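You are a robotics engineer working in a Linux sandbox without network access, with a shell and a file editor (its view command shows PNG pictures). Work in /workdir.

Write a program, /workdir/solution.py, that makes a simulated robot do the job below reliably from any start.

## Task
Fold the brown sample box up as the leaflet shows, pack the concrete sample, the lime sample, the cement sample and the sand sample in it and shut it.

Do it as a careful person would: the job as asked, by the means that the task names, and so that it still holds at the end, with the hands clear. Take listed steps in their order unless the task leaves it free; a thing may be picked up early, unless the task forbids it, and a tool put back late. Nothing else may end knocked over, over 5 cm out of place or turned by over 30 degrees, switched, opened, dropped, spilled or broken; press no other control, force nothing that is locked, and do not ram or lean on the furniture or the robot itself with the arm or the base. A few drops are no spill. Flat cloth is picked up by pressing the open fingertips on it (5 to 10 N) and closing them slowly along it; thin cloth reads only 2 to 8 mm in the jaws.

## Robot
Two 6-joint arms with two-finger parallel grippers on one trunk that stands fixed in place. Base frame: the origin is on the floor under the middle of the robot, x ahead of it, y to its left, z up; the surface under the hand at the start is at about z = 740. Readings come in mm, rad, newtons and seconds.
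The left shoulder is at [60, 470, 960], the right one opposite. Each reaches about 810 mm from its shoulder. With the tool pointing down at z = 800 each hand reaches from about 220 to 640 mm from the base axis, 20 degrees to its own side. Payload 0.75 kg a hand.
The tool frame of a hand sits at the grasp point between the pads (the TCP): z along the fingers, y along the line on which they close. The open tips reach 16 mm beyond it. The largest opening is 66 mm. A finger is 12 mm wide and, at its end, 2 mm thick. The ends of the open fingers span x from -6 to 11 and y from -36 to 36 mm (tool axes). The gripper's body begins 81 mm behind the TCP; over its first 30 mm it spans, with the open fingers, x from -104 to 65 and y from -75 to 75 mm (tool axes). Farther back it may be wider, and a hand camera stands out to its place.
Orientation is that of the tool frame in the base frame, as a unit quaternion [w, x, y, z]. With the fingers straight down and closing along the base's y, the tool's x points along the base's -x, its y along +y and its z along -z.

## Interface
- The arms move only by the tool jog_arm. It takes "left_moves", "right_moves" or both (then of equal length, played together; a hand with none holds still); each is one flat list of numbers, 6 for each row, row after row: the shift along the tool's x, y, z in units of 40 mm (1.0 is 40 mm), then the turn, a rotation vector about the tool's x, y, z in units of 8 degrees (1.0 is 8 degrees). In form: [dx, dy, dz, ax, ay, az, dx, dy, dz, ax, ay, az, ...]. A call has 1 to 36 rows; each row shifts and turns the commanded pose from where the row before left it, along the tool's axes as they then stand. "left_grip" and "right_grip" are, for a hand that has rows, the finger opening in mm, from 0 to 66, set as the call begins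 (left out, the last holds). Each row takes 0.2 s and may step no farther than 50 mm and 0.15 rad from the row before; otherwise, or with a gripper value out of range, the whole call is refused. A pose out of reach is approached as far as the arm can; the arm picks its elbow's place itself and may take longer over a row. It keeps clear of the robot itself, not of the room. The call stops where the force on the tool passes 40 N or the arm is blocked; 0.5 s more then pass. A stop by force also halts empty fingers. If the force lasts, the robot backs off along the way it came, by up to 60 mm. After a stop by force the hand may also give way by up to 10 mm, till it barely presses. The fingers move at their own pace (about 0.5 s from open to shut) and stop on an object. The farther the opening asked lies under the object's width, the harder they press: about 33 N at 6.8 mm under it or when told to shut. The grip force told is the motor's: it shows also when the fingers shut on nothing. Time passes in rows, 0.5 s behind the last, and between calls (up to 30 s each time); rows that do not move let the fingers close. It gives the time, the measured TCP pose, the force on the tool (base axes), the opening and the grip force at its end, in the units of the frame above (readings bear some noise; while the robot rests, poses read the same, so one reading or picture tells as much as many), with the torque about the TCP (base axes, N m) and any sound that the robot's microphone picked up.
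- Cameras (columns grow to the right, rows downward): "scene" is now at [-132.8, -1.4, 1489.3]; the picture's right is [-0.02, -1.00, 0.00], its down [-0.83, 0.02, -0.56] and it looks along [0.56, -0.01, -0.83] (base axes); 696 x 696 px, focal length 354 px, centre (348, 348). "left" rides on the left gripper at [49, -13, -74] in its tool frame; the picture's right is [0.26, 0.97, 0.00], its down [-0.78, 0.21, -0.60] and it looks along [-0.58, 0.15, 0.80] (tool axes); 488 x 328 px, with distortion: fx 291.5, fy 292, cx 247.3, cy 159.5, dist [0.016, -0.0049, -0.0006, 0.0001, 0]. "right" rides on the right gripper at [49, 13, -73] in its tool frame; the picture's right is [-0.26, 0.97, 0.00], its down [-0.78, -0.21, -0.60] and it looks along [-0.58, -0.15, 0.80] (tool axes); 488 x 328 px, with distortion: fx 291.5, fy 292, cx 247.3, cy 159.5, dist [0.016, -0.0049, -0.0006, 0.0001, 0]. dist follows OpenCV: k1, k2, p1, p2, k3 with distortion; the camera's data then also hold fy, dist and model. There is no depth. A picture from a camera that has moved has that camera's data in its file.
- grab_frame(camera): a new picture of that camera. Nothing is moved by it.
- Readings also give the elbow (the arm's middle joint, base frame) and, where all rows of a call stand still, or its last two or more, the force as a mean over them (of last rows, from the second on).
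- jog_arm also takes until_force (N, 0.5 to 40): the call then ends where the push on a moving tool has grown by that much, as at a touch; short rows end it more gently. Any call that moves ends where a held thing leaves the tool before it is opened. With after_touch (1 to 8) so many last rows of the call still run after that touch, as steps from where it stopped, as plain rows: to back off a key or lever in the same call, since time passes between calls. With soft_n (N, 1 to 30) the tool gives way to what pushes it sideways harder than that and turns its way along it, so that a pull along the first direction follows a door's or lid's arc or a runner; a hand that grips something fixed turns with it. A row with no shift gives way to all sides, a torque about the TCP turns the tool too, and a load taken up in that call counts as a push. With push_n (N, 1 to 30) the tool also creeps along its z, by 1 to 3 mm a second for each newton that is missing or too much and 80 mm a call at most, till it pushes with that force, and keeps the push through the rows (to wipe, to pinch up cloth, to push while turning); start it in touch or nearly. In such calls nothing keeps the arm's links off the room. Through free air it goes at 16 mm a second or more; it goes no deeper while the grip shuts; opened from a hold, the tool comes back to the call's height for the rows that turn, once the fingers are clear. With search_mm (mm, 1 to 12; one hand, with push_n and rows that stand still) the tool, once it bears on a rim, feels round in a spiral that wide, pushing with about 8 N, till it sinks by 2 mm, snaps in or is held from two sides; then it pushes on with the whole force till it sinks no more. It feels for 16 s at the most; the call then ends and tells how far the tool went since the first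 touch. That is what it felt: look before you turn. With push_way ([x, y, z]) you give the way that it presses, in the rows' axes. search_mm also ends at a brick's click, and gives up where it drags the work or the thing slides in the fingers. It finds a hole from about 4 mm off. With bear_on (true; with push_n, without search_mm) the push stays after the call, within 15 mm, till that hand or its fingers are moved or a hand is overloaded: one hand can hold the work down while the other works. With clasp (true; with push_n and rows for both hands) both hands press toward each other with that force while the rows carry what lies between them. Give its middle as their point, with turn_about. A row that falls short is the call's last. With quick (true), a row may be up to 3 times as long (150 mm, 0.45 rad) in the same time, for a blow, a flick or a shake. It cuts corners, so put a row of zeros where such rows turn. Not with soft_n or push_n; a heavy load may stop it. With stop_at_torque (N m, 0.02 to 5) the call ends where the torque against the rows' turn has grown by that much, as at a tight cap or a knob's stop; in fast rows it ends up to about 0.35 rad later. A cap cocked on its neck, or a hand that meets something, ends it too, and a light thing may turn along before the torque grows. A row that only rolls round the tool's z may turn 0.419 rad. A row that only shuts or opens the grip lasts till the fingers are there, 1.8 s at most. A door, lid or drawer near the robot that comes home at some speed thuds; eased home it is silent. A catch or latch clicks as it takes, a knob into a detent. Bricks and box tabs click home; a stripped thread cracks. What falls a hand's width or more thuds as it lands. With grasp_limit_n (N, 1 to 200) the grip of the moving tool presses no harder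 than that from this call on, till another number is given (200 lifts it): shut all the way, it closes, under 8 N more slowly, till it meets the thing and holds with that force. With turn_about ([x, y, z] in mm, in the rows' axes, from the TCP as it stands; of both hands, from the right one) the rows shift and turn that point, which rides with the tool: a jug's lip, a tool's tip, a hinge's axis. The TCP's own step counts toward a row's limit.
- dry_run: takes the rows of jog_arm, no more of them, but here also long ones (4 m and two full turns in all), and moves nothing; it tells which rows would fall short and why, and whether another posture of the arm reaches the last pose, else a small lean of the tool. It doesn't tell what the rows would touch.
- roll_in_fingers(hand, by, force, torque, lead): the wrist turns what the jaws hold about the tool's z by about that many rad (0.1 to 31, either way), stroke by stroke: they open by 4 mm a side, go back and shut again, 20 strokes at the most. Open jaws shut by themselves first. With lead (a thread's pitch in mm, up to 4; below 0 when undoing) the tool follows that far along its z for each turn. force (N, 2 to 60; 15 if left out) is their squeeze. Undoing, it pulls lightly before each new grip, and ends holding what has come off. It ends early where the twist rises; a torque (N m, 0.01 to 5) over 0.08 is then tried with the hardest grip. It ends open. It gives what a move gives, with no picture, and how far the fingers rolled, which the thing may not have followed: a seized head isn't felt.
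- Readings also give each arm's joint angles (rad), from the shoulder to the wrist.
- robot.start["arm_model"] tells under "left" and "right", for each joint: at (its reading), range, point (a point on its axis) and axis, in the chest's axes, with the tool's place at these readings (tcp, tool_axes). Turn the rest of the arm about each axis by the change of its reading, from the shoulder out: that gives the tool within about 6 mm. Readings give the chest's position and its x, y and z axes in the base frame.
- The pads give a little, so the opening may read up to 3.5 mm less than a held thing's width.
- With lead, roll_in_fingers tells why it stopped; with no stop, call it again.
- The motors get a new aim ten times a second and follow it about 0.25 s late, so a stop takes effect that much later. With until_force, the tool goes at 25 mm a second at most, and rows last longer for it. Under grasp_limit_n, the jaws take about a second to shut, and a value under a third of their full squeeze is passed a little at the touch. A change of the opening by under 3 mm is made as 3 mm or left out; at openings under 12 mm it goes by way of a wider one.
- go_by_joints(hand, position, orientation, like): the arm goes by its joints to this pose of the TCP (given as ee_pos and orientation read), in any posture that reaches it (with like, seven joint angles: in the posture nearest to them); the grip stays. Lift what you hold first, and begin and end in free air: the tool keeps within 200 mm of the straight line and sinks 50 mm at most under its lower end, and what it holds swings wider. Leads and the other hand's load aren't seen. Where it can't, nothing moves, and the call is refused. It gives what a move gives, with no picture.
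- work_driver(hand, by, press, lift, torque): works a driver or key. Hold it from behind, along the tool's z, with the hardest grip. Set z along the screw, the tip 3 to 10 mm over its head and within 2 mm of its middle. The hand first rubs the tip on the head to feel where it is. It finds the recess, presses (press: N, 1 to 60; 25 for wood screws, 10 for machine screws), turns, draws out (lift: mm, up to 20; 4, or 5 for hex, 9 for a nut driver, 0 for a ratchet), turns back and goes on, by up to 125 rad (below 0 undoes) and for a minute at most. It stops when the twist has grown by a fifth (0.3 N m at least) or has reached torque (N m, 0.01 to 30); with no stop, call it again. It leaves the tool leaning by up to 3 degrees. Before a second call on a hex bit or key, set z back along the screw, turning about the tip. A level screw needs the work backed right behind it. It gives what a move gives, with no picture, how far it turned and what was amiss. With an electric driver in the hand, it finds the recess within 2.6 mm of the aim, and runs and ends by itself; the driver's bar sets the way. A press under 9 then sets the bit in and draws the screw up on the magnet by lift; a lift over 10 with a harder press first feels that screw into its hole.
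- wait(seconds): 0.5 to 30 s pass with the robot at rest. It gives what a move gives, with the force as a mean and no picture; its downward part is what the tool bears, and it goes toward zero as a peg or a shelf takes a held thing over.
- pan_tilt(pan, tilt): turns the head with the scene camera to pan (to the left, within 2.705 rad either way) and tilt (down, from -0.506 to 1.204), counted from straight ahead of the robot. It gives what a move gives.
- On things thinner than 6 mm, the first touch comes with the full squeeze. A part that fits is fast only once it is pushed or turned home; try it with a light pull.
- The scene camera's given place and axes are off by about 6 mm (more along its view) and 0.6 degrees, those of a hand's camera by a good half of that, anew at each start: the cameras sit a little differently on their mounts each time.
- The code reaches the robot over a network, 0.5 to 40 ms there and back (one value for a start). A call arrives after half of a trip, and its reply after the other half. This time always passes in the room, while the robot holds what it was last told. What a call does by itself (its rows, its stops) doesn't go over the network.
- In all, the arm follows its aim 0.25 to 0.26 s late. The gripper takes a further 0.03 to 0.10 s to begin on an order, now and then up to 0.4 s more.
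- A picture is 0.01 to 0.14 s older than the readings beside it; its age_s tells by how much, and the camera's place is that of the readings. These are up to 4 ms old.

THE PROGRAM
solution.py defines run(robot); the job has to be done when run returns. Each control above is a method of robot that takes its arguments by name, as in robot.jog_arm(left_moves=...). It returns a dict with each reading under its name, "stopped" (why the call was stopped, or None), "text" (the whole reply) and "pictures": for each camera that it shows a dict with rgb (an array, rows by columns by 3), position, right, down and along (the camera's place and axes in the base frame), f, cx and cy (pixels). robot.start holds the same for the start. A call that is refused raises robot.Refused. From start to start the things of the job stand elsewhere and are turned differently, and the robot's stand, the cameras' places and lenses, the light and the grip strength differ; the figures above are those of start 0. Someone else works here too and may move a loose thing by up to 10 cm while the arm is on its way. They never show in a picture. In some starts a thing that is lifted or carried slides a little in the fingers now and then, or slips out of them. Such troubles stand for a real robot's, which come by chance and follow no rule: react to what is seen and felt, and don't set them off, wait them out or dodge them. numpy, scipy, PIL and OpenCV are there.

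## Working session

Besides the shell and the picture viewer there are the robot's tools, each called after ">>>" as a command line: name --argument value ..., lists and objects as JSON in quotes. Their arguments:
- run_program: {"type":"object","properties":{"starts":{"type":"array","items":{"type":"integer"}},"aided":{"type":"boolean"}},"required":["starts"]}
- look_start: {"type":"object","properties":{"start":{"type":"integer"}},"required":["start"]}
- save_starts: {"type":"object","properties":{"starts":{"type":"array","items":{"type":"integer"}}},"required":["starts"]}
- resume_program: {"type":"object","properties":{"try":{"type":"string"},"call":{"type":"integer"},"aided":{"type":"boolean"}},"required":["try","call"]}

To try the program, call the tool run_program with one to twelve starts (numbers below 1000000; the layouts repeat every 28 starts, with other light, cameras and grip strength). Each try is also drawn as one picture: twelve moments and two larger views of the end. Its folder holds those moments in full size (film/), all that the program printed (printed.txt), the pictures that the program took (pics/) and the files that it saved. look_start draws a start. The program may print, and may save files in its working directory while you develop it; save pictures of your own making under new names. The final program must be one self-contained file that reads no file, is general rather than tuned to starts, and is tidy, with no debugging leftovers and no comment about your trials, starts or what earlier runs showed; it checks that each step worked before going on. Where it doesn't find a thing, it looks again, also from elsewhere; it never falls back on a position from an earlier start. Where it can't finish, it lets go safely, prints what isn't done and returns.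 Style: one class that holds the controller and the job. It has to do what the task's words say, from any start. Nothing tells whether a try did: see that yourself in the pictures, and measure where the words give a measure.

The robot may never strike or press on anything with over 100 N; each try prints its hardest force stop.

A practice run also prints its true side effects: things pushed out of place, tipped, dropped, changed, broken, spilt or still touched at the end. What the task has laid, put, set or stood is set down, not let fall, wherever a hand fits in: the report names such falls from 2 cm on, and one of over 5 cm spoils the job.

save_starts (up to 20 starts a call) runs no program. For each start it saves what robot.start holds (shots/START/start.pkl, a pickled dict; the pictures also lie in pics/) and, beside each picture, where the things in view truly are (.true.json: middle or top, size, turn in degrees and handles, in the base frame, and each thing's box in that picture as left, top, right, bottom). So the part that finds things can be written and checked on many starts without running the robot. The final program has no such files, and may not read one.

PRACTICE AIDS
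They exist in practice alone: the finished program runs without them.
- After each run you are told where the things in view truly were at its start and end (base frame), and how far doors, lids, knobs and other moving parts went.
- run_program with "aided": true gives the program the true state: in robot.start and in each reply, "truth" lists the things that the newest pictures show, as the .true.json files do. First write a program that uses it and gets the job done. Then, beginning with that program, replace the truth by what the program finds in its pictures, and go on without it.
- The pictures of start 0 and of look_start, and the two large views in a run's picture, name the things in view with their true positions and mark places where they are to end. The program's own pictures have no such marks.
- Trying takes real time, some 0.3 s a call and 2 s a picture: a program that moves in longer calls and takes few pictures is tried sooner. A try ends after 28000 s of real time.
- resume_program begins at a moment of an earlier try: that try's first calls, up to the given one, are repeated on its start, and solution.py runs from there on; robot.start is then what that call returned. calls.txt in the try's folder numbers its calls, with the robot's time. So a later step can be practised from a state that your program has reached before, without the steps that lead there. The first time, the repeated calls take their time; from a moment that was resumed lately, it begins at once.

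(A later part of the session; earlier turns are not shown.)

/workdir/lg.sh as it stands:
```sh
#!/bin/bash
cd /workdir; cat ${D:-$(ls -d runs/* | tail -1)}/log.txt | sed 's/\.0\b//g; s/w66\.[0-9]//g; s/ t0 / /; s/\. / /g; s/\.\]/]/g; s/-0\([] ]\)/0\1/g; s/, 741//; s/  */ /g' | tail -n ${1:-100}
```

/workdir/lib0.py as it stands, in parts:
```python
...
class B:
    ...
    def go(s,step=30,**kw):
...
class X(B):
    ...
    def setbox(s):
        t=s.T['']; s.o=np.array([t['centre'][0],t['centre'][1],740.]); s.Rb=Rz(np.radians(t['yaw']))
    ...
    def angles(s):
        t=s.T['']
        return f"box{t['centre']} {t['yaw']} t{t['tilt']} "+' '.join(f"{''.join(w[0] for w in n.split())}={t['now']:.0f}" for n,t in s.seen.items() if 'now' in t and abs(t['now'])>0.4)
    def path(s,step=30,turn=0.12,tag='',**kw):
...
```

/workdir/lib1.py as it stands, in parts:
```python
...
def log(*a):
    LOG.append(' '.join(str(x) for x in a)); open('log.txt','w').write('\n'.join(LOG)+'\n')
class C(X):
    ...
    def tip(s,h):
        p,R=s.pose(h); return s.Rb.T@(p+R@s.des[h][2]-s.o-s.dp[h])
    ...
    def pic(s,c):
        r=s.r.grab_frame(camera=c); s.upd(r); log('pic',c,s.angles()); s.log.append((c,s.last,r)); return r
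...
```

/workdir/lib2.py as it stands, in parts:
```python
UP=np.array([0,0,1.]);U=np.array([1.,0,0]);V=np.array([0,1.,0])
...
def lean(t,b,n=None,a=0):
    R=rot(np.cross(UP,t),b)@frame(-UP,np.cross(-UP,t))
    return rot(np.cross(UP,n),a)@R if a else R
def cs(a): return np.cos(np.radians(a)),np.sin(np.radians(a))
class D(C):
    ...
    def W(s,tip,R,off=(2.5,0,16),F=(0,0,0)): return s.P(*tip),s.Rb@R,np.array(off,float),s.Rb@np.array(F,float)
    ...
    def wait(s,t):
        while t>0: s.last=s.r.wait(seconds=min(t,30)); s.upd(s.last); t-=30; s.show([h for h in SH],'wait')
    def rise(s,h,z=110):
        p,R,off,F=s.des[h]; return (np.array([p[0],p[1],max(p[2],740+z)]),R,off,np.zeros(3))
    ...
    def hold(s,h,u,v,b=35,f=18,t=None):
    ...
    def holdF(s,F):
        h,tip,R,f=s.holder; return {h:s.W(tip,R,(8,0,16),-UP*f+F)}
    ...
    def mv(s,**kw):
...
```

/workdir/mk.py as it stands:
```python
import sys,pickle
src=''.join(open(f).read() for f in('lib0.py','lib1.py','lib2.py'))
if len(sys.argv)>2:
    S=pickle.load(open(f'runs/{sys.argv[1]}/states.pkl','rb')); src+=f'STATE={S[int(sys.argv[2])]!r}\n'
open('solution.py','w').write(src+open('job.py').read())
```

```bash
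cd /workdir && sed -i "s/{t\['now'\]:.0f}/{t['now']:.1f}/" lib0.py && cat > job.py <<'E'
def run(robot):
    b=D(robot); F,L=b.F,b.L
    def s6():
        b.hold(L,0,55,b=44,f=18); b.setbox()
    def s7():
        s=b;h=F
        n=-V; t=-U*np.sign(s.Rb[0,0])
        def T(v,z,w,a,fv=0,fz=0):
            R=lean(t,0,n,a); return s.W((0,v,z),R,(2.5,w/2*np.sign(R[:,1]@n),16),V*fv+UP*fz)
        e=-162.7; push=6.5
        s.mv(**{h:[s.rise(h),T(e-9,110,66,15),T(e-9,15,66,15)],h+'_grip':66},step=40,tag='front')
        s.mv(**{h:[T(e-8,-2,66,15),T(e-8,-2,66,15,0,-3)]},step=8,tag='table')
        s.mv(**{h:[T(e,-2,66,15,3,-3),T(e,-2,66,15,push,-3)]},**s.holdF(n*push/2),step=4,tag='edge')
        e2=s.tip(h)[1]-e
        for g in (3,6,9,11,13,15,17,19,21,23,25,27,30):
            d=sum(l*np.array(cs(g*k)) for l,k in((43,1),(6.7,1.85),(41.4,2.6))); co,si=cs(1.8*g); p=push
            s.mv(**{h:T(-71.6-d[0]+e2,d[1]-1,66,15,p*co+.7*si,-p*si+.7*co)},step=3,tag=f'lift{g}',df=9)
            if sum(s.T[k]['now'] for k in('front wall','wall top','inner wall'))<g: break
        s.mv(**{h:[T(e+10,75,66,15),T(e-15,60,66,15)]},**s.holdF(0*n),step=10,tag='off')
    b.go([0,0,0,0,0,0,s6,s7])
E
python3 mk.py 016_start0 67
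```

```text
(no output)
```

>>> resume_program --try "016_start0" --call 67 --aided true

```text
start 0: the program ran to its end; ended at 307 s after 14 calls; force stops 0; side effects: parcel is still touched; picture: runs/021_start0/film.png
truly, at the start (base frame, mm): brown sample box middle [389.0, -81.0, 741.0], turned -6.0 degrees; concrete sample middle [363.0, -315.0, 754.0], turned 24.0 degrees; brown sample box inside top [390.0, -79.0, 743.0], turned -6.0 degrees; lime sample middle [431.0, 248.0, 756.0], turned 72.0 degrees; cement sample middle [579.0, -413.0, 756.0], turned -174.0 degrees; sand sample middle [308.0, 218.0, 756.0], turned -118.0 degrees; brown sample box back wall middle [399.0, 12.0, 741.0], turned to -0.0 degrees (shut 90.0, open 0.0); brown sample box lid middle [407.0, 100.0, 741.0], turned to 0.0 degrees (shut 90.0, open 0.0); brown sample box left back ear middle [286.0, 23.0, 741.0], turned to 0.0 degrees (shut 90.0, open 0.0); brown sample box left lid wing middle [305.0, 113.0, 741.0], turned to 0.0 degrees (shut 90.0, open 0.0); brown sample box inner wall middle [375.0, -223.0, 741.0], turned to 0.0 degrees (shut 90.0, open 0.0); brown sample box wall top middle [378.0, -198.0, 741.0], turned to -0.0 degrees (shut 90.0, open 0.0); brown sample box front wall middle [380.0, -174.0, 741.0], turned to -0.0 degrees (shut 90.0, open 0.0); brown sample box left front ear middle [268.0, -164.0, 741.0], turned to -0.0 degrees (shut 90.0, open 0.0); brown sample box left side middle [277.0, -70.0, 741.0], turned to 0.0 degrees (shut 90.0, open 0.0); brown sample box lid flap middle [416.0, 183.0, 741.0], turned to 0.0 degrees (shut 90.0, open 0.0)
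truly, at the end (base frame, mm): brown sample box middle [388.0, -66.0, 741.0], turned -7.0 degrees; concrete sample middle [363.0, -315.0, 754.0], turned 24.0 degrees; brown sample box inside top [388.0, -64.0, 743.0], turned -7.0 degrees; lime sample middle [431.0, 248.0, 756.0], turned 72.0 degrees; cement sample middle [579.0, -413.0, 756.0], turned -174.0 degrees; sand sample middle [308.0, 218.0, 756.0], turned -118.0 degrees; brown sample box back wall middle [399.0, 27.0, 741.0], turned to 0.3 degrees (shut 90.0, open 0.0); brown sample box left back ear middle [327.0, 9.0, 765.0], turned to 91.7 degrees (shut 90.0, open 0.0); brown sample box right back ear middle [467.0, -8.0, 767.0], turned to 94.4 degrees (shut 90.0, open 0.0); brown sample box inner wall middle [372.0, -207.0, 748.0], turned to -1.4 degrees (shut 90.0, open 0.0); brown sample box wall top middle [375.0, -183.0, 743.0], turned to 13.0 degrees (shut 90.0, open 0.0); brown sample box front wall middle [378.0, -159.0, 742.0], turned to 0.3 degrees (shut 90.0, open 0.0); brown sample box left side middle [295.0, -55.0, 763.0], turned to 83.8 degrees (shut 90.0, open 0.0); brown sample box right side middle [483.0, -77.0, 763.0], turned to 78.4 degrees (shut 90.0, open 0.0); brown sample box left front ear middle [314.0, -128.0, 766.0], turned to 86.5 degrees (shut 90.0, open 0.0); brown sample box right front ear middle [449.0, -140.0, 768.0], turned to 93.0 degrees (shut 90.0, open 0.0)
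truly, parts that move: brown sample box back wall turns from 90 (shut) to 0 (open) degrees: -0 at the start, -0 to 0.3 on the way, 0.3 at the end; brown sample box lid turns from 90 (shut) to 0 (open) degrees: 0 at the start, -0.1 to 0 on the way, -0.1 at the end; brown sample box left back ear turns from 90 (shut) to 0 (open) degrees: 0 at the start, 0 to 91.8 on the way, 91.7 at the end; brown sample box left lid wing turns from 90 (shut) to 0 (open) degrees: 0 at the start, 0 to 0 on the way, 0 at the end; brown sample box inner wall turns from 90 (shut) to 0 (open) degrees: 0 at the start, -1.4 to 14.4 on the way, -1.4 at the end; brown sample box wall top turns from 90 (shut) to 0 (open) degrees: -0 at the start, -0 to 23.6 on the way, 13 at the end; brown sample box front wall turns from 90 (shut) to 0 (open) degrees: -0 at the start, -0 to 6.1 on the way, 0.3 at the end; brown sample box left front ear turns from 90 (shut) to 0 (open) degrees: -0 at the start, -0 to 86.5 on the way, 86.5 at the end
```

```bash
cd /workdir && ./lg.sh 20 | sed 's/ [lr][bf]e=[0-9.]*//g; s/ [lr]s=[0-9.]*//g'
```

```text
=== stage 6 begins after call 67
[285] release r at[0.5 -48.6 100.9] e[0.5 1.4 -2.1] r[0 0 0] F[1 0 -4] w0 box[388, -69, 742] -7 
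[289] r at[-30.5 -263.4 220.8] e[0 1.2 0.8] r[1 0 0] F[1 2 -4] w0 box[388, -69, 742] -7 
[291] hold b44 l at[-2.4 54.6 27.9] e[-2.4 -0.4 -0.1] r[0 0 0] F[-5 4 3] w0 box[388, -69, 742] -7 
[293] press CLEAR[264 23 149] l at[-1.7 54.3 2 ] e[-1.7 -0.7 -1 ] r[2 -4 -4] F[-1 -3 27] w0 box[388, -69] -7 
=== stage 7 begins after call 71
[296] front r at[-0.3 -170.7 14 ] e[-0.3 1 -1 ] r[0 0 0] F[2 1 2] box[388, -69] -7 
[298] table r at[-2 -170.7 -0.7] e[-2 0 1.3] r[0 1 -1] F[-6 -9 16] box[388, -69] -7 
[299] edge CLEAR[136 23 130] l at[-3.3 54.7 1.9] e[-3.3 -0.3 -1.1] r[3 -4 -4] F[-5 3 25] w0 r at[0.1 -159.8 -1.1] e[0.1 2.9 0.9] r[1 1 -2] F[-4 -15 11] box[388, -68] -7 
[300] lift3 r at[0.4 -158.5 3.2] e[0.4 0.8 -4.3] r[1 1 -2] F[0 -14 -6] box[388, -66] -7 wt=0.7 fw=2.7 
[301] lift6 r at[0.3 -156.9 12.9] e[0.3 0.9 -3 ] r[1 1 -2] F[0 -13 -4] box[388, -66] -7 iw=5.7 wt=6.3 fw=3.6 
[302] lift9 r at[0.8 -154 21.9] e[0.8 1.6 -2.2] r[1 1 -2] F[0 -14 -4] box[388, -66] -7 iw=10.4 wt=11.1 fw=4.8 
[303] lift11 r at[0.6 -151.1 27.6] e[0.6 2.4 -1.7] r[1 1 -2] F[-1 -14 -2] box[388, -66] -7 iw=13.8 wt=14.5 fw=5.7 
[304] lift13 r at[0.7 -146 34.9] e[0.7 5.1 0.5] r[2 1 -2] F[1 -11 0] box[388, -66] -7 iw=14.4 wt=23.6 fw=6.1 
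[305] lift15 r at[-4.6 -132.3 42.1] e[-4.6 16 2.8] r[2 1 -1] F[0 -1 -3] box[388, -66] -7 wt=13 iw=-1.4 
[307] off CLEAR[117 23 139] l at[-3.3 56.4 1.9] e[-3.3 1.4 -1.1] r[3 -4 -5] F[-4 0 25] w0 r at[-1.7 -175 59.1] e[-1.7 2.7 -0.9] r[0 0 0] F[5 4 -3] box[388, -66] -7 iw=-1.4 wt=13 
=== stage 8 begins after call 81
```

```bash
cd /workdir && sed -i "s/{t\['now'\]:.1f}/{t['now']:.0f}/" lib0.py && cat > job.py <<'E'
def run(robot):
    b=D(robot); F,L=b.F,b.L
    s=b;h=F
    n=-V; t=-U*np.sign(s.Rb[0,0]); e=-162.7
    def T(v,z,w,a,fv=0,fz=0):
        R=lean(t,0,n,a); return s.W((0,v,z),R,(2.5,w/2*np.sign(R[:,1]@n),16),V*fv+UP*fz)
    A=lambda g,r,f,a=20:T(-71.6-r*cs(g)[0],r*cs(g)[1],40,a,f*cs(g)[1],f*cs(g)[0])
    def s8():
        s.setbox()
        s.mv(**{h:[T(e-10,30,40,40),T(e-8,0,40,40),T(e+3,0,40,40,1)],h+'_grip':40},step=8,tag='under')
        s.mv(**{h:[T(e+12,0,40,40,2)]},step=4,tag='in')
        s.mv(**{h:[A(10,76,1,40)]},step=4,tag='a10')
        s.mv(**{h:[A(20,72,1,40)]},step=4,tag='a20')
        s.mv(**{h:[A(30,68,1,35)]},step=4,tag='a30')
        s.mv(**{h:[A(45,66,1,30)]},step=4,tag='a45')
        s.mv(**{h:[A(60,66,1,25)]},step=4,tag='a60')
        s.mv(**{h:[A(75,66,1)]},step=4,tag='a75')
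        s.mv(**{h:[A(90,66,1)]},step=4,tag='a90')
        s.mv(**{h:[A(105,66,1)]},step=4,tag='a105')
        s.mv(**{h:[A(120,60,2)]},step=4,tag='a120')
    def s9():
        s.mv(**{h:[A(105,72,0),A(80,74,0),A(60,78,0),T(-125,64,-34,20)],h+'_grip':34},step=12,tag='swap')
        s.mv(**{h:[T(-105,64,-34,20),T(-85,69,-34,20,1),T(-65,70,-34,15,1)]},step=6,tag='push')
        s.mv(**{h:[T(-50,64,-34,10,1,-1),T(-44,52,-34,5,0,-2)]},step=6,tag='over')
        s.mv(**{h:[T(-44,40,-34,3,0,-3)]},step=4,tag='down')
        s.mv(**{h:[T(-45,28,-34,3,0,-3)]},step=4,tag='down')
        s.mv(**{h:[T(-48,16,-34,0,0,-3)]},step=4,tag='down')
    def s10():
        s.mv(**{h:[T(-68.2,14,0,0,0,-1)],h+'_grip':22},step=4,tag='sq')
        s.mv(**{h:[T(-68.2,14,0,0,0,-1)],h+'_grip':0},n=4,tag='sq')
        s.wait(2)
        s.mv(**{h:[T(-68.2,14,0,0)],h+'_grip':40},n=3,tag='open')
        s.mv(**{h:[T(-68.2,100,0,0)]},tag='up')
    b.go([0,0,0,0,0,0,0,0,s8,s9,s10])
E
python3 mk.py 021_start0 81
```

```text
(no output)
```

>>> resume_program --try "021_start0" --call 81 --aided true

```text
start 0: the program ran to its end; ended at 343 s after 22 calls; force stops 0; side effects: parcel is still touched; picture: runs/022_start0/film.png
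truly, at the start (base frame, mm): brown sample box middle [389.0, -81.0, 741.0], turned -6.0 degrees; concrete sample middle [363.0, -315.0, 754.0], turned 24.0 degrees; brown sample box inside top [390.0, -79.0, 743.0], turned -6.0 degrees; lime sample middle [431.0, 248.0, 756.0], turned 72.0 degrees; cement sample middle [579.0, -413.0, 756.0], turned -174.0 degrees; sand sample middle [308.0, 218.0, 756.0], turned -118.0 degrees; brown sample box back wall middle [399.0, 12.0, 741.0], turned to -0.0 degrees (shut 90.0, open 0.0); brown sample box lid middle [407.0, 100.0, 741.0], turned to 0.0 degrees (shut 90.0, open 0.0); brown sample box left back ear middle [286.0, 23.0, 741.0], turned to 0.0 degrees (shut 90.0, open 0.0); brown sample box left lid wing middle [305.0, 113.0, 741.0], turned to 0.0 degrees (shut 90.0, open 0.0); brown sample box inner wall middle [375.0, -223.0, 741.0], turned to 0.0 degrees (shut 90.0, open 0.0); brown sample box wall top middle [378.0, -198.0, 741.0], turned to -0.0 degrees (shut 90.0, open 0.0); brown sample box front wall middle [380.0, -174.0, 741.0], turned to -0.0 degrees (shut 90.0, open 0.0); brown sample box left front ear middle [268.0, -164.0, 741.0], turned to -0.0 degrees (shut 90.0, open 0.0); brown sample box left side middle [277.0, -70.0, 741.0], turned to 0.0 degrees (shut 90.0, open 0.0); brown sample box lid flap middle [416.0, 183.0, 741.0], turned to 0.0 degrees (shut 90.0, open 0.0)
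truly, at the end (base frame, mm): brown sample box middle [388.0, -65.0, 741.0], turned -7.0 degrees; concrete sample middle [362.0, -311.0, 754.0], turned 23.0 degrees; brown sample box inside top [388.0, -64.0, 743.0], turned -7.0 degrees; lime sample middle [431.0, 248.0, 756.0], turned 72.0 degrees; cement sample middle [579.0, -413.0, 756.0], turned -174.0 degrees; sand sample middle [308.0, 218.0, 756.0], turned -118.0 degrees; brown sample box back wall middle [399.0, 27.0, 742.0], turned to 0.5 degrees (shut 90.0, open 0.0); brown sample box inner wall middle [376.0, -173.0, 801.0], turned to 1.4 degrees (shut 90.0, open 0.0); brown sample box left back ear middle [321.0, 11.0, 770.0], turned to 91.7 degrees (shut 90.0, open 0.0); brown sample box right back ear middle [470.0, -8.0, 769.0], turned to 94.4 degrees (shut 90.0, open 0.0); brown sample box wall top middle [376.0, -165.0, 778.0], turned to 19.9 degrees (shut 90.0, open 0.0); brown sample box front wall middle [378.0, -150.0, 758.0], turned to 50.2 degrees (shut 90.0, open 0.0); brown sample box right front ear middle [452.0, -140.0, 770.0], turned to 93.1 degrees (shut 90.0, open 0.0); brown sample box left side middle [290.0, -54.0, 762.0], turned to 71.0 degrees (shut 90.0, open 0.0); brown sample box left front ear middle [308.0, -126.0, 771.0], turned to 86.6 degrees (shut 90.0, open 0.0); brown sample box right side middle [485.0, -77.0, 762.0], turned to 72.8 degrees (shut 90.0, open 0.0)
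truly, parts that move: brown sample box back wall turns from 90 (shut) to 0 (open) degrees: -0 at the start, -0 to 0.5 on the way, 0.5 at the end; brown sample box lid turns from 90 (shut) to 0 (open) degrees: 0 at the start, -0.1 to 0 on the way, -0.1 at the end; brown sample box left back ear turns from 90 (shut) to 0 (open) degrees: 0 at the start, 0 to 91.8 on the way, 91.7 at the end; brown sample box left lid wing turns from 90 (shut) to 0 (open) degrees: 0 at the start, 0 to 0 on the way, 0 at the end; brown sample box inner wall turns from 90 (shut) to 0 (open) degrees: 0 at the start, -2 to 14.4 on the way, 1.4 at the end; brown sample box wall top turns from 90 (shut) to 0 (open) degrees: -0 at the start, -0 to 45.5 on the way, 19.9 at the end; brown sample box front wall turns from 90 (shut) to 0 (open) degrees: -0 at the start, -0 to 100.4 on the way, 50.2 at the end; brown sample box left front ear turns from 90 (shut) to 0 (open) degrees: -0 at the start, -0 to 135.6 on the way, 86.6 at the end
```

```bash
cd /workdir && ./lg.sh 30 | sed 's/ [lr]be=[0-9.]*//g'
```

```text
=== stage 8 begins after call 81
[310] under r at[0.8 -156.3 0.6] e[0.8 3.4 0.6] r[0 0 -1] F[-2 -5 3] w40 box[388, -66] -7 wt=14 fw=1 rfe=93 ls=84 lfe=86 rs=78 
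[311] in r at[0.3 -145.5 0.4] e[0.3 5.2 0.4] r[1 0 0] F[-2 -4 3] w40.3 box[388, -66] -7 iw=2 wt=17 fw=3 rfe=93 lfe=86 ls=84 rs=78 
[312] a10 r at[0.7 -143.4 12.3] e[0.7 3 -0.9] r[0 1 0] F[0 -1 -6] w40.3 box[388, -66] -7 iw=3 wt=20 fw=8 rfe=93 lfe=86 ls=84 rs=78 
[314] a20 r at[1.2 -138.4 23.3] e[1.2 0.8 -1.3] r[0 1 -1] F[0 -2 -7] w40.3 box[388, -66] -7 iw=5 wt=25 fw=13 rfe=93 lfe=86 ls=84 rs=78 
[315] a30 r at[3.6 -132.5 31.4] e[3.6 -2 -2.6] r[0 0 -1] F[1 -3 -5] w40.6 box[388, -66] -7 iw=7 wt=30 fw=17 rfe=93 lfe=86 ls=84 rs=78 
[316] a45 r at[5.7 -120.3 45.1] e[5.7 -2.1 -1.6] r[0 0 -1] F[1 -3 -5] w40.3 box[388, -66] -7 iw=7 wt=30 fw=32 rfe=93 lfe=86 ls=84 rs=78 
[318] a60 r at[4.8 -105.8 56.9] e[4.8 -1.2 -0.3] r[0 0 -1] F[-1 -6 -2] w40.3 box[388, -66] -7 iw=6 wt=28 fw=47 rfe=93 lfe=86 ls=84 rs=78 
[320] a75 r at[4.5 -89.8 63.9] e[4.5 -1.2 0.2] r[0 0 -1] F[-2 -7 1] w40.3 box[388, -66] -7 iw=6 wt=27 fw=62 rfe=93 lfe=86 ls=84 rs=78 
[321] a90 r at[3.7 -72.3 66.3] e[3.7 -0.7 0.3] r[0 0 -1] F[-3 -6 2] w40.3 box[388, -66] -7 iw=6 wt=27 fw=77 rfe=93 lfe=87 ls=84 rs=78 
[322] a105 r at[3.1 -54.6 63.8] e[3.1 0 0.1] r[0 0 -1] F[-4 -8 4] w40.3 box[388, -66] -7 iw=6 wt=28 fw=91 rfe=95 lfe=100 ls=83 rs=78 
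[324] a120 r at[3.1 -38.4 53.8] e[3.1 3.2 1.9] r[0 0 -1] F[-4 -9 6] w40.3 box[388, -66] -7 iw=10 wt=46 fw=100 rfe=147 lfe=136 rs=75 ls=72 
=== stage 9 begins after call 92
[327] swap r at[-1.7 -121.9 62.7] e[-1.7 3.1 -1.3] r[0 0 0] F[5 4 -3] w34.2 box[388, -66] -7 iw=1 wt=18 fw=41 ls=71 rfe=93 lfe=87 rs=73 
[330] push r at[-0.6 -61.4 69.3] e[-0.6 3.6 -0.7] r[0 0 -1] F[-3 -5 1] w34.2 box[388, -66] -7 iw=1 wt=19 fw=63 rfe=93 lfe=87 ls=71 rs=73 
[332] over r at[1.6 -46.5 47.9] e[1.6 -2.5 -4.1] r[-1 0 0] F[-5 -8 2] w34.5 box[388, -66] -7 iw=1 wt=20 fw=75 rfe=93 lfe=87 ls=71 rs=73 
[333] down r at[2.4 -48.4 34.9] e[2.4 -4.4 -5.1] r[-1 0 0] F[-4 -8 3] w34.5 box[388, -66] -7 wt=20 iw=1 fw=72 rfe=93 lfe=87 ls=71 rs=73 
[334] down r at[1.8 -49.4 21.9] e[1.8 -4.4 -6.1] r[-1 0 0] F[0 0 3] w34.5 box[388, -65] -7 wt=20 fw=68 iw=1 rfe=93 lfe=87 ls=71 rs=73 
[336] down r at[1.7 -51.6 11.8] e[1.7 -3.6 -4.2] r[-1 0 0] F[-4 -6 2] w34.5 box[388, -65] -7 fw=65 wt=20 iw=1 rfe=93 lfe=87 ls=71 rs=73 
=== stage 10 begins after call 98
[337] sq r at[1.1 -69.3 10.2] e[1.1 -1.1 -3.8] r[-1 0 0] F[2 3 0] w22.6 box[388, -65] -7 fw=71 wt=20 iw=1 rfe=93 lfe=87 ls=71 rs=73 
[338] sq r at[0.9 -68.3 9.6] e[0.9 -0.1 -4.4] r[0 0 2] F[4 4 1] w2 box[388, -65] -7 fw=88 wt=12 iw=-2 rfe=93 lfe=89 ls=71 rs=73 
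[341] wait l at[-2.8 54 2.1] e[-3.1 1.9 -0.9] r[3 -4 -5] F[-1 -1 26] w0 r at[0.6 -68.2 9.6] e[0.6 0 -4.4] r[0 0 2] F[3 4 0] w2 box[388, -65] -7 fw=88 wt=12 iw=-2 rfe=93 lfe=89 ls=71 rs=73 
[342] open r at[0.1 -68.6 9.5] e[0.1 -0.4 -4.5] r[0 0 1] F[1 1 -1] w40 box[388, -65] -7 fw=64 wt=17 rfe=93 lfe=87 ls=71 rs=73 
[343] up r at[0.2 -67.7 96.1] e[0.2 0.5 -3.9] r[0 0 0] F[1 1 -4] w40 box[388, -65] -7 bw=0 iw=1 wt=20 fw=50 rfe=93 ls=71 lfe=87 rs=73 
=== stage 11 begins after call 103
```

```bash
cd /workdir && cat > job.py <<'E'
def run(robot):
    b=D(robot); F,L=b.F,b.L
    s=b;h=F
    n=-V; t=-U*np.sign(s.Rb[0,0]); e=-162.7
    def T(v,z,w,a,fv=0,fz=0):
        R=lean(t,0,n,a); return s.W((0,v,z),R,(2.5,w/2*np.sign(R[:,1]@n),16),V*fv+UP*fz)
    A=lambda g,r,f,a=20,w=40:T(-71.6-r*cs(g)[0],r*cs(g)[1],w,a,f*cs(g)[1],f*cs(g)[0])
    def Cu(fw,wt,iw,f,a,w=-34,rho=31):
        th=fw+wt+iw; d=43*np.array(cs(fw))+6.7*np.array(cs(fw+wt))+rho*np.array(cs(th))+1.5*np.array(cs(th-90))
        return T(-71.6-d[0],1.45+d[1],w,a,f*cs(th)[1],f*cs(th)[0])
    def s8():
        s.setbox()
        s.mv(**{h:[T(e-10,30,40,30),T(e-8,0,40,30),T(e+3,0,40,30,1)],h+'_grip':40},step=8,tag='under')
        s.mv(**{h:[T(e+10,0,40,30,2),A(10,78,1,30),A(20,75,1,30),A(30,73,1,30),A(45,72,1,30),A(60,72,1,25),A(75,72,1)]},step=6,tag='a75')
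        s.mv(**{h:[A(60,72,0,25),A(40,76,0,30),A(25,100,0,30),A(20,79,0,30,-34)],h+'_grip':34},step=12,tag='swap')
    def s9():
        s.mv(**{h:[A(35,79,0,30,-34),A(50,78,1,30,-34),Cu(50,28,8,1,25)]},step=6,tag='c')
        for c in ((60,35,10,1,20),(72,45,15,1.5,15),(80,60,23,2,10),(84,75,35,2.5,5),(85,85,55,3,0),(87,88,70,3,0)):
            s.mv(**{h:Cu(*c)},step=4,tag=f'c{c[:3]}')
    def s10():
        s.mv(**{h:[T(-68.2,16,0,0,0,0)],h+'_grip':20},step=4,tag='sq')
        s.mv(**{h:[T(-68.2,16,0,0,0,0)],h+'_grip':0},n=4,tag='sq')
        s.wait(2)
        s.mv(**{h:[T(-68.2,16,0,0)],h+'_grip':40},n=3,tag='open')
        s.mv(**{h:[T(-68.2,100,0,0)]},tag='up')
    b.go([0,0,0,0,0,0,0,0,s8,s9,s10])
E
python3 mk.py 021_start0 81
```

```text
(no output)
```

>>> resume_program --try "021_start0" --call 81 --aided true

```text
start 0: the program ran to its end; ended at 337 s after 15 calls; force stops 0; side effects: parcel is still touched; picture: runs/023_start0/film.png
truly, at the start (base frame, mm): brown sample box middle [389.0, -81.0, 741.0], turned -6.0 degrees; concrete sample middle [363.0, -315.0, 754.0], turned 24.0 degrees; brown sample box inside top [390.0, -79.0, 743.0], turned -6.0 degrees; lime sample middle [431.0, 248.0, 756.0], turned 72.0 degrees; cement sample middle [579.0, -413.0, 756.0], turned -174.0 degrees; sand sample middle [308.0, 218.0, 756.0], turned -118.0 degrees; brown sample box back wall middle [399.0, 12.0, 741.0], turned to -0.0 degrees (shut 90.0, open 0.0); brown sample box lid middle [407.0, 100.0, 741.0], turned to 0.0 degrees (shut 90.0, open 0.0); brown sample box left back ear middle [286.0, 23.0, 741.0], turned to 0.0 degrees (shut 90.0, open 0.0); brown sample box left lid wing middle [305.0, 113.0, 741.0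], turned to 0.0 degrees (shut 90.0, open 0.0); brown sample box inner wall middle [375.0, -223.0, 741.0], turned to 0.0 degrees (shut 90.0, open 0.0); brown sample box wall top middle [378.0, -198.0, 741.0], turned to -0.0 degrees (shut 90.0, open 0.0); brown sample box front wall middle [380.0, -174.0, 741.0], turned to -0.0 degrees (shut 90.0, open 0.0); brown sample box left front ear middle [268.0, -164.0, 741.0], turned to -0.0 degrees (shut 90.0, open 0.0); brown sample box left side middle [277.0, -70.0, 741.0], turned to 0.0 degrees (shut 90.0, open 0.0); brown sample box lid flap middle [416.0, 183.0, 741.0], turned to 0.0 degrees (shut 90.0, open 0.0)
truly, at the end (base frame, mm): brown sample box middle [388.0, -66.0, 741.0], turned -7.0 degrees; concrete sample middle [363.0, -315.0, 754.0], turned 24.0 degrees; brown sample box inside top [389.0, -64.0, 743.0], turned -7.0 degrees; lime sample middle [431.0, 248.0, 756.0], turned 72.0 degrees; cement sample middle [579.0, -413.0, 756.0], turned -174.0 degrees; sand sample middle [308.0, 218.0, 756.0], turned -118.0 degrees; brown sample box back wall middle [399.0, 27.0, 741.0], turned to 0.3 degrees (shut 90.0, open 0.0); brown sample box left back ear middle [327.0, 9.0, 765.0], turned to 91.7 degrees (shut 90.0, open 0.0); brown sample box right back ear middle [467.0, -8.0, 767.0], turned to 94.4 degrees (shut 90.0, open 0.0); brown sample box inner wall middle [373.0, -200.0, 771.0], turned to -0.1 degrees (shut 90.0, open 0.0); brown sample box wall top middle [375.0, -180.0, 758.0], turned to 12.1 degrees (shut 90.0, open 0.0); brown sample box front wall middle [378.0, -157.0, 749.0], turned to 20.3 degrees (shut 90.0, open 0.0); brown sample box left side middle [295.0, -55.0, 763.0], turned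 to 83.7 degrees (shut 90.0, open 0.0); brown sample box right front ear middle [450.0, -140.0, 768.0], turned to 93.0 degrees (shut 90.0, open 0.0); brown sample box left front ear middle [314.0, -127.0, 766.0], turned to 86.5 degrees (shut 90.0, open 0.0); brown sample box right side middle [484.0, -77.0, 763.0], turned to 78.4 degrees (shut 90.0, open 0.0)
truly, parts that move: brown sample box back wall turns from 90 (shut) to 0 (open) degrees: -0 at the start, -0 to 0.3 on the way, 0.3 at the end; brown sample box lid turns from 90 (shut) to 0 (open) degrees: 0 at the start, 0 to 0 on the way, 0 at the end; brown sample box left back ear turns from 90 (shut) to 0 (open) degrees: 0 at the start, 0 to 91.7 on the way, 91.7 at the end; brown sample box left lid wing turns from 90 (shut) to 0 (open) degrees: 0 at the start, 0 to 0 on the way, 0 at the end; brown sample box inner wall turns from 90 (shut) to 0 (open) degrees: 0 at the start, -1.4 to 5.9 on the way, -0.1 at the end; brown sample box wall top turns from 90 (shut) to 0 (open) degrees: -0 at the start, -0 to 27 on the way, 12.1 at the end; brown sample box front wall turns from 90 (shut) to 0 (open) degrees: -0 at the start, -0 to 61.6 on the way, 20.3 at the end; brown sample box left front ear turns from 90 (shut) to 0 (open) degrees: -0 at the start, -0 to 86.5 on the way, 86.5 at the end
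```

```bash
cd /workdir && ./lg.sh 30 | sed 's/ [lr]be=[0-9.]*//g'
```

```text
=== stage 8 begins after call 81
[310] under r at[0.7 -157.2 0.8] e[0.7 2.5 0.8] r[0 0 0] F[-4 -4 2] w40.3 box[388, -66] -7 wt=14 fw=1 rfe=93 ls=84 lfe=86 rs=78 
[315] a75 r at[2.4 -89.9 69.4] e[2.4 0.3 -0.1] r[0 0 -1] F[-3 -6 1] w40.3 box[388, -66] -7 iw=6 wt=27 fw=62 rfe=93 lfe=86 ls=84 rs=78 
[318] swap r at[-1.8 -143 27.4] e[-1.8 2.8 0.4] r[0 0 0] F[1 0 3] w34.2 box[388, -66] -7 wt=13 fw=16 ls=84 rs=78 rfe=93 lfe=86 
=== stage 9 begins after call 84
[321] c r at[-1.3 -99.4 73.3] e[-1.3 4.9 1.6] r[1 1 0] F[0 1 -4] w34.2 box[388, -66] -7 wt=12 fw=20 rfe=93 lfe=86 ls=84 rs=78 
[322] c(60, 35, 10) r at[-1.3 -81.6 76.2] e[-1.3 4.4 0.5] r[1 0 0] F[-4 -4 0] w34.2 box[388, -66] -7 wt=12 fw=20 rfe=93 lfe=86 ls=84 rs=78 
[324] c(72, 45, 15) r at[-2.4 -57.8 71.8] e[-2.4 4.4 -0.5] r[0 0 0] F[-5 -5 1] w34.2 box[388, -66] -7 wt=12 fw=20 rfe=93 lfe=86 ls=84 rs=78 
[326] c(80, 60, 23) r at[-1.5 -44.5 55.7] e[-1.5 0.2 -2.9] r[0 0 0] F[-4 -5 1] w34.2 box[388, -66] -7 fw=20 wt=12 rfe=93 lfe=86 ls=84 rs=78 
[327] c(84, 75, 35) r at[0.6 -43.6 37.5] e[0.6 -4.2 -3.1] r[-1 0 0] F[-5 -6 1] w34.2 box[388, -66] -7 fw=20 wt=12 rfe=93 lfe=86 ls=84 rs=78 
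[329] c(85, 85, 55) r at[5.9 -55.8 20.5] e[5.9 -10.1 -4.1] r[-2 0 0] F[-4 -4 2] w34.2 box[388, -66] -7 fw=20 wt=12 rfe=93 lfe=86 ls=84 rs=78 
[330] c(87, 88, 70) r at[6.4 -63 13 ] e[6.4 -10.3 -4.6] r[-2 0 0] F[1 1 3] w34.2 box[388, -66] -7 fw=20 wt=12 rfe=93 lfe=86 ls=84 rs=78 
=== stage 10 begins after call 91
[331] sq r at[1.3 -66.6 15.2] e[1.3 1.6 -0.8] r[0 0 0] F[-3 -5 2] w20.3 box[388, -66] -7 fw=20 wt=12 rfe=93 lfe=86 ls=84 rs=78 
[332] sq r at[1.5 -64.9 15.7] e[1.5 3.3 -0.3] r[0 0 0] F[-4 -5 2] w0 box[388, -66] -7 fw=20 wt=12 rfe=93 lfe=86 ls=84 rs=78 
[335] wait l at[-2.7 53.8 2.1] e[-3.1 1.8 -0.9] r[3 -4 -5] F[-1 -1 26] w0 r at[1.7 -64.5 15.7] e[1.7 3.7 -0.3] r[0 0 0] F[-2 -4 2] w0 box[388, -66] -7 fw=20 wt=12 rfe=93 lfe=86 ls=84 rs=78 
[336] open r at[1.1 -64.3 15.7] e[1.1 3.9 -0.3] r[0 0 0] F[-3 -3 2] w40 box[388, -66] -7 fw=20 wt=12 rfe=93 lfe=86 ls=84 rs=78 
[337] up r at[-0.9 -66.1 96.6] e[-0.9 2.1 -3.4] r[0 0 0] F[0 0 -3] w40 box[388, -66] -7 wt=12 fw=20 ls=84 rfe=93 lfe=86 rs=78 
=== stage 11 begins after call 96
```

```bash
cd /workdir && cat > job.py <<'E'
def run(robot):
    b=D(robot); F,L=b.F,b.L
    s=b;h=F
    n=-V; t=-U*np.sign(s.Rb[0,0]); e=-162.7
    def T(v,z,w,a,fv=0,fz=0):
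        R=lean(t,0,n,a); return s.W((0,v,z),R,(2.5,w/2*np.sign(R[:,1]@n),16),V*fv+UP*fz)
    A=lambda g,r,f,a=20,w=-4:T(-71.6-r*cs(g)[0],r*cs(g)[1],w,a,f*cs(g)[1],f*cs(g)[0])
    def Cu(fw,wt,iw,f,a,w=-4,rho=31):
        th=fw+wt+iw; d=43*np.array(cs(fw))+6.7*np.array(cs(fw+wt))+rho*np.array(cs(th))+1.5*np.array(cs(th-90))
        return T(-71.6-d[0],1.45+d[1],w,a,f*cs(th)[1],f*cs(th)[0])
    def s8():
        s.setbox()
        s.mv(**{h:[T(e-10,30,-4,35),T(e-8,2,-4,35),T(e+3,2,-4,35,1)],h+'_grip':0},step=8,tag='under')
        s.mv(**{h:[T(e+10,2,-4,35,2),A(10,80,1,35),A(20,78,1,35),A(30,78,1,35)]},step=6,tag='a30')
        s.mv(**{h:[A(45,78,1,30),Cu(50,28,8,1,25)]},step=6,tag='c')
    def s9():
        for c in ((60,35,10,1,20),(72,45,15,1.5,15),(80,60,23,2,10)):
            s.mv(**{h:Cu(*c)},step=4,tag=f'c{c[:3]}')
        s.mv(**{h:Cu(80,60,23,2,10,-20),h+'_grip':16},step=4,tag='op')
        s.mv(**{h:Cu(80,60,23,2,10,-44),h+'_grip':40},step=4,tag='op')
        for c in ((84,75,35,2.5,5,-44),(85,85,55,3,0,-44)):
            s.mv(**{h:Cu(*c)},step=4,tag=f'c{c[:3]}')
    def s10():
        s.mv(**{h:[T(-66,18,0,0,0,0)],h+'_grip':24},step=4,tag='sq')
        s.mv(**{h:[T(-68.2,16,0,0,0,0)],h+'_grip':0},n=4,tag='sq')
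        s.wait(2)
        s.mv(**{h:[T(-68.2,16,0,0)],h+'_grip':40},n=3,tag='open')
        s.mv(**{h:[T(-68.2,100,0,0)]},tag='up')
    b.go([0,0,0,0,0,0,0,0,s8,s9,s10])
E
python3 mk.py 021_start0 81
```

```text
(no output)
```

>>> resume_program --try "021_start0" --call 81 --aided true

```text
start 0: the program ran to its end; ended at 333 s after 15 calls; force stops 0; side effects: parcel is still touched; picture: runs/024_start0/film.png
truly, at the start (base frame, mm): brown sample box middle [389.0, -81.0, 741.0], turned -6.0 degrees; concrete sample middle [363.0, -315.0, 754.0], turned 24.0 degrees; brown sample box inside top [390.0, -79.0, 743.0], turned -6.0 degrees; lime sample middle [431.0, 248.0, 756.0], turned 72.0 degrees; cement sample middle [579.0, -413.0, 756.0], turned -174.0 degrees; sand sample middle [308.0, 218.0, 756.0], turned -118.0 degrees; brown sample box back wall middle [399.0, 12.0, 741.0], turned to -0.0 degrees (shut 90.0, open 0.0); brown sample box lid middle [407.0, 100.0, 741.0], turned to 0.0 degrees (shut 90.0, open 0.0); brown sample box left back ear middle [286.0, 23.0, 741.0], turned to 0.0 degrees (shut 90.0, open 0.0); brown sample box left lid wing middle [305.0, 113.0, 741.0], turned to 0.0 degrees (shut 90.0, open 0.0); brown sample box inner wall middle [375.0, -223.0, 741.0], turned to 0.0 degrees (shut 90.0, open 0.0); brown sample box wall top middle [378.0, -198.0, 741.0], turned to -0.0 degrees (shut 90.0, open 0.0); brown sample box front wall middle [380.0, -174.0, 741.0], turned to -0.0 degrees (shut 90.0, open 0.0); brown sample box left front ear middle [268.0, -164.0, 741.0], turned to -0.0 degrees (shut 90.0, open 0.0); brown sample box left side middle [277.0, -70.0, 741.0], turned to 0.0 degrees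 (shut 90.0, open 0.0); brown sample box lid flap middle [416.0, 183.0, 741.0], turned to 0.0 degrees (shut 90.0, open 0.0)
truly, at the end (base frame, mm): brown sample box middle [390.0, -65.0, 741.0], turned -6.0 degrees; concrete sample middle [363.0, -315.0, 754.0], turned 24.0 degrees; brown sample box inside top [390.0, -63.0, 743.0], turned -6.0 degrees; lime sample middle [431.0, 248.0, 756.0], turned 72.0 degrees; cement sample middle [579.0, -413.0, 756.0], turned -174.0 degrees; sand sample middle [308.0, 218.0, 756.0], turned -118.0 degrees; brown sample box back wall middle [400.0, 28.0, 742.0], turned to 0.4 degrees (shut 90.0, open 0.0); brown sample box inner wall middle [381.0, -146.0, 795.0], turned to 42.1 degrees (shut 90.0, open 0.0); brown sample box left back ear middle [328.0, 10.0, 765.0], turned to 91.7 degrees (shut 90.0, open 0.0); brown sample box right back ear middle [468.0, -6.0, 767.0], turned to 94.4 degrees (shut 90.0, open 0.0); brown sample box wall top middle [380.0, -162.0, 778.0], turned to 47.6 degrees (shut 90.0, open 0.0); brown sample box front wall middle [381.0, -150.0, 758.0], turned to 50.7 degrees (shut 90.0, open 0.0); brown sample box left side middle [297.0, -55.0, 763.0], turned to 84.4 degrees (shut 90.0, open 0.0); brown sample box right front ear middle [451.0, -141.0, 768.0], turned to 88.1 degrees (shut 90.0, open 0.0); brown sample box right side middle [485.0, -75.0, 763.0], turned to 79.1 degrees (shut 90.0, open 0.0); brown sample box lid middle [409.0, 116.0, 742.0], turned to -0.4 degrees (shut 90.0, open 0.0)
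truly, parts that move: brown sample box back wall turns from 90 (shut) to 0 (open) degrees: -0 at the start, -0 to 0.4 on the way, 0.4 at the end; brown sample box lid turns from 90 (shut) to 0 (open) degrees: 0 at the start, -0.4 to 0 on the way, -0.4 at the end; brown sample box left back ear turns from 90 (shut) to 0 (open) degrees: 0 at the start, 0 to 91.7 on the way, 91.7 at the end; brown sample box left lid wing turns from 90 (shut) to 0 (open) degrees: 0 at the start, 0 to 0 on the way, 0 at the end; brown sample box inner wall turns from 90 (shut) to 0 (open) degrees: 0 at the start, -1.4 to 78.2 on the way, 42.1 at the end; brown sample box wall top turns from 90 (shut) to 0 (open) degrees: -0 at the start, -0 to 86.8 on the way, 47.6 at the end; brown sample box front wall turns from 90 (shut) to 0 (open) degrees: -0 at the start, -0.1 to 92.2 on the way, 50.7 at the end; brown sample box left front ear turns from 90 (shut) to 0 (open) degrees: -0 at the start, -0 to 108.4 on the way, 86.7 at the end
```

```bash
cd /workdir && ./lg.sh 30 | sed 's/ [lr]be=[0-9.]*//g'
```

```text
=== stage 8 begins after call 81
[310] under r at[0.4 -160.3 1 ] e[0.4 -0.6 -1 ] r[0 1 -1] F[-7 -8 4] w0 box[388, -66] -6 iw=-1 wt=11 ls=84 rs=78 rfe=93 
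[313] a30 r at[4.1 -140.2 39.9] e[4.1 -1 0.9] r[1 0 -1] F[1 -2 -5] w0 box[390, -65] -6 iw=10 wt=34 fw=11 ls=84 rfe=93 rs=78 lfe=86 
[315] c r at[2.2 -103.5 71.2] e[2.2 0.8 -0.5] r[1 0 -1] F[1 -2 0] w0 box[390, -65] -6 iw=9 wt=33 fw=46 rfe=93 lfe=86 ls=84 rs=78 
=== stage 9 begins after call 84
[317] c(60, 35, 10) r at[2.2 -85.4 76.1] e[2.2 0.5 0.4] r[0 0 -1] F[-4 -7 2] w0 box[390, -65] -6 iw=8 wt=31 fw=60 rfe=93 lfe=86 ls=84 rs=78 
[318] c(72, 45, 15) r at[0.1 -60.7 71.5] e[0.1 1.5 -0.9] r[0 0 0] F[-3 -6 2] w0 box[390, -65] -6 iw=7 wt=28 fw=82 rfe=93 lfe=88 ls=84 rs=78 
[320] c(80, 60, 23) r at[0.4 -43.3 59.7] e[0.4 1.4 1.1] r[0 0 0] F[-4 -7 7] w0 box[390, -65] -6 iw=12 wt=43 fw=92 rfe=100 lfe=108 ls=83 rs=78 
[321] op r at[0.9 -41.3 60.9] e[0.9 3.4 2.3] r[1 0 0] F[5 5 4] w16.2 box[390, -65] -6 iw=14 wt=43 fw=92 rfe=99 lfe=106 ls=83 rs=79 
[322] op r at[-0.7 -40 61 ] e[-0.7 4.7 2.4] r[0 0 0] F[5 5 2] w40.3 box[390, -65] -6 iw=12 wt=46 fw=91 rfe=100 lfe=98 ls=82 rs=79 
[324] c(84, 75, 35) r at[0.1 -35.4 45.6] e[0.1 4 5.1] r[0 0 0] F[-5 -3 10] w40.3 box[390, -65] -6 wt=59 iw=33 fw=91 rfe=104 lfe=99 ls=84 rs=84 
[325] c(85, 85, 55) r at[1.2 -45.8 25.5] e[1.2 0 0.9] r[-1 0 1] F[-5 -2 6] w40.6 box[390, -65] -6 wt=87 fw=87 iw=59 rfe=89 lfe=89 ls=89 rs=89 
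=== stage 10 begins after call 91
[326] sq r at[0.2 -58.6 21.1] e[0.2 7.4 3.1] r[1 -1 0] F[-2 -2 5] w23.8 box[390, -65] -6 wt=86 iw=66 fw=88 rfe=89 lfe=89 ls=89 rs=89 
[327] sq r at[-0.3 -60.9 20.8] e[-0.3 7.3 4.8] r[1 -1 1] F[1 2 13] w15.7 box[390, -65] -6 wt=86 iw=77 fw=88 lfe=90 rfe=90 ls=89 rs=89 
[330] wait l at[-1.8 54.8 2 ] e[-2.2 2.8 -1 ] r[3 -4 -5] F[-1 0 26] w0 r at[-0.2 -60.9 20.8] e[-0.2 7.3 4.8] r[1 -1 2] F[1 3 13] w15.4 box[390, -65] -6 wt=85 iw=78 fw=88 lfe=90 rfe=90 ls=89 rs=89 
[331] open r at[-0.8 -62.4 17.6] e[-0.8 5.8 1.6] r[0 -1 1] F[1 1 3] w40.6 box[390, -65] -6 wt=81 fw=88 iw=67 lfe=89 rfe=89 ls=88 rs=88 
[333] up r at[-1.2 -66.3 95.6] e[-1.2 1.9 -4.4] r[0 0 0] F[0 1 -4] w40.3 box[390, -65] -6 iw=42 wt=48 fw=51 ls=84 lfe=87 rfe=88 rs=79 
=== stage 11 begins after call 96
```

```bash
cd /workdir && python3 - <<'E'
import re
s=open('job.py').read()
i=s.index("    def s10():"); j=s.index("    b.go")
s=s[:i]+'''    def s10():
        s.mv(**{h:[T(-60,14,0,0,0,-2)],h+'_grip':30},step=4,tag='sq'); log(s.last[h+'_grip_force'])
        s.mv(**{h:[T(-63,6,0,0,0,-4)],h+'_grip':26},step=4,tag='sq'); log(s.last[h+'_grip_force'])
        s.mv(**{h:[T(-67,6,0,0,0,-2)],h+'_grip':0},n=4,tag='sq'); log(s.last[h+'_grip_force'])
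        s.wait(2)
        s.pic(h)
        s.mv(**{h:[T(-68.2,10,0,0)],h+'_grip':40},n=3,tag='open')
        s.mv(**{h:[T(-68.2,100,0,0)]},tag='up')
'''+s[j:]
open('job.py','w').write(s)
import pickle
D=pickle.load(open('runs/024_start0/data.pkl','rb'))
print([(d[0],d[3]['right_grip_force']) for d in D[-6:]])
E
python3 mk.py 024_start0 91
```

```text
[('c(84, 75, 35)', 0.4), ('c(85, 85, 55)', 1.0), ('sq', 1.2), ('sq', 32.8), ('open', 0.9), ('up', 0.0)]
```

>>> resume_program --try "024_start0" --call 91 --aided true

```text
start 0: the program ran to its end; ended at 334 s after 7 calls; force stops 0; side effects: parcel is still touched; picture: runs/025_start0/film.png
truly, at the start (base frame, mm): brown sample box middle [389.0, -81.0, 741.0], turned -6.0 degrees; concrete sample middle [363.0, -315.0, 754.0], turned 24.0 degrees; brown sample box inside top [390.0, -79.0, 743.0], turned -6.0 degrees; lime sample middle [431.0, 248.0, 756.0], turned 72.0 degrees; cement sample middle [579.0, -413.0, 756.0], turned -174.0 degrees; sand sample middle [308.0, 218.0, 756.0], turned -118.0 degrees; brown sample box back wall middle [399.0, 12.0, 741.0], turned to -0.0 degrees (shut 90.0, open 0.0); brown sample box lid middle [407.0, 100.0, 741.0], turned to 0.0 degrees (shut 90.0, open 0.0); brown sample box left back ear middle [286.0, 23.0, 741.0], turned to 0.0 degrees (shut 90.0, open 0.0); brown sample box left lid wing middle [305.0, 113.0, 741.0], turned to 0.0 degrees (shut 90.0, open 0.0); brown sample box inner wall middle [375.0, -223.0, 741.0], turned to 0.0 degrees (shut 90.0, open 0.0); brown sample box wall top middle [378.0, -198.0, 741.0], turned to -0.0 degrees (shut 90.0, open 0.0); brown sample box front wall middle [380.0, -174.0, 741.0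], turned to -0.0 degrees (shut 90.0, open 0.0); brown sample box left front ear middle [268.0, -164.0, 741.0], turned to -0.0 degrees (shut 90.0, open 0.0); brown sample box left side middle [277.0, -70.0, 741.0], turned to 0.0 degrees (shut 90.0, open 0.0); brown sample box lid flap middle [416.0, 183.0, 741.0], turned to 0.0 degrees (shut 90.0, open 0.0)
truly, at the end (base frame, mm): brown sample box middle [390.0, -65.0, 741.0], turned -6.0 degrees; concrete sample middle [363.0, -315.0, 754.0], turned 24.0 degrees; brown sample box inside top [390.0, -63.0, 743.0], turned -6.0 degrees; lime sample middle [431.0, 248.0, 756.0], turned 72.0 degrees; cement sample middle [579.0, -413.0, 756.0], turned -174.0 degrees; sand sample middle [308.0, 218.0, 756.0], turned -118.0 degrees; brown sample box back wall middle [400.0, 28.0, 742.0], turned to 0.4 degrees (shut 90.0, open 0.0); brown sample box left back ear middle [329.0, 10.0, 764.0], turned to 91.7 degrees (shut 90.0, open 0.0); brown sample box wall top middle [383.0, -133.0, 786.0], turned to 69.8 degrees (shut 90.0, open 0.0); brown sample box right back ear middle [464.0, -6.0, 764.0], turned to 94.4 degrees (shut 90.0, open 0.0); brown sample box inner wall middle [383.0, -129.0, 766.0], turned to 108.4 degrees (shut 90.0, open 0.0); brown sample box front wall middle [382.0, -136.0, 763.0], turned to 89.7 degrees (shut 90.0, open 0.0); brown sample box left side middle [298.0, -55.0, 763.0], turned to 88.1 degrees (shut 90.0, open 0.0); brown sample box right side middle [482.0, -74.0, 763.0], turned to 88.1 degrees (shut 90.0, open 0.0); brown sample box lid middle [409.0, 116.0, 742.0], turned to -0.4 degrees (shut 90.0, open 0.0); brown sample box left lid wing middle [307.0, 129.0, 742.0], turned to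 0.0 degrees (shut 90.0, open 0.0)
truly, parts that move: brown sample box back wall turns from 90 (shut) to 0 (open) degrees: -0 at the start, -0 to 0.4 on the way, 0.4 at the end; brown sample box lid turns from 90 (shut) to 0 (open) degrees: 0 at the start, -0.4 to 0 on the way, -0.4 at the end; brown sample box left back ear turns from 90 (shut) to 0 (open) degrees: 0 at the start, 0 to 91.7 on the way, 91.7 at the end; brown sample box left lid wing turns from 90 (shut) to 0 (open) degrees: 0 at the start, 0 to 0 on the way, 0 at the end; brown sample box inner wall turns from 90 (shut) to 0 (open) degrees: 0 at the start, -1.4 to 109.6 on the way, 108.4 at the end; brown sample box wall top turns from 90 (shut) to 0 (open) degrees: -0 at the start, -0 to 93.3 on the way, 69.8 at the end; brown sample box front wall turns from 90 (shut) to 0 (open) degrees: -0 at the start, -0.1 to 92.2 on the way, 89.7 at the end; brown sample box left front ear turns from 90 (shut) to 0 (open) degrees: -0 at the start, -0 to 108.4 on the way, 89.6 at the end
```

```bash
cd /workdir && ./lg.sh 30 | sed 's/ [lr]be=[0-9.]*//g'
```

```text
=== stage 10 begins after call 91
[326] sq r at[1.1 -55.7 15.2] e[1.1 4.3 1.2] r[0 -1 0] F[-3 -3 5] w29.9 box[390, -65] -6 iw=61 wt=86 fw=88 rfe=89 lfe=89 ls=89 rs=89 
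0.6
[328] sq r at[-1.3 -57.6 5.3] e[-1.3 5.4 -0.7] r[0 0 0] F[2 4 5] w26.4 box[390, -65] -6 iw=66 fw=88 wt=93 lfe=90 rfe=90 ls=89 rs=89 
2.2
[329] sq r at[-1.5 -63.9 5.3] e[-1.5 3.1 -0.7] r[0 0 2] F[3 6 1] w8.4 box[390, -65] -6 fw=90 iw=110 wt=71 lfe=90 rfe=90 ls=88 rs=88 
33.1
[331] wait l at[-2 54.9 2.1] e[-2.3 2.9 -0.9] r[3 -4 -5] F[-1 -1 27] w0 r at[-1.6 -63.9 5.3] e[-1.6 3.1 -0.7] r[0 0 2] F[3 6 -2] w8.4 box[390, -65] -6 fw=90 iw=110 wt=71 lfe=90 rfe=90 ls=88 rs=88 
pic right box[390, -65] -6 fw=90 iw=110 wt=71 lfe=90 rfe=90 ls=88 rs=88
[333] open r at[-3.1 -68.1 4.6] e[-3.1 0.1 -5.4] r[0 0 0] F[3 5 -6] w40.3 box[390, -65] -6 fw=90 iw=108 wt=70 lfe=90 rfe=90 ls=88 rs=88 
[334] up r at[-1.2 -67.1 95.8] e[-1.2 1.1 -4.2] r[0 0 0] F[0 0 -4] w40.3 box[390, -65] -6 wt=70 iw=108 fw=90 ls=88 lfe=90 rfe=90 rs=88 
=== stage 11 begins after call 98
```

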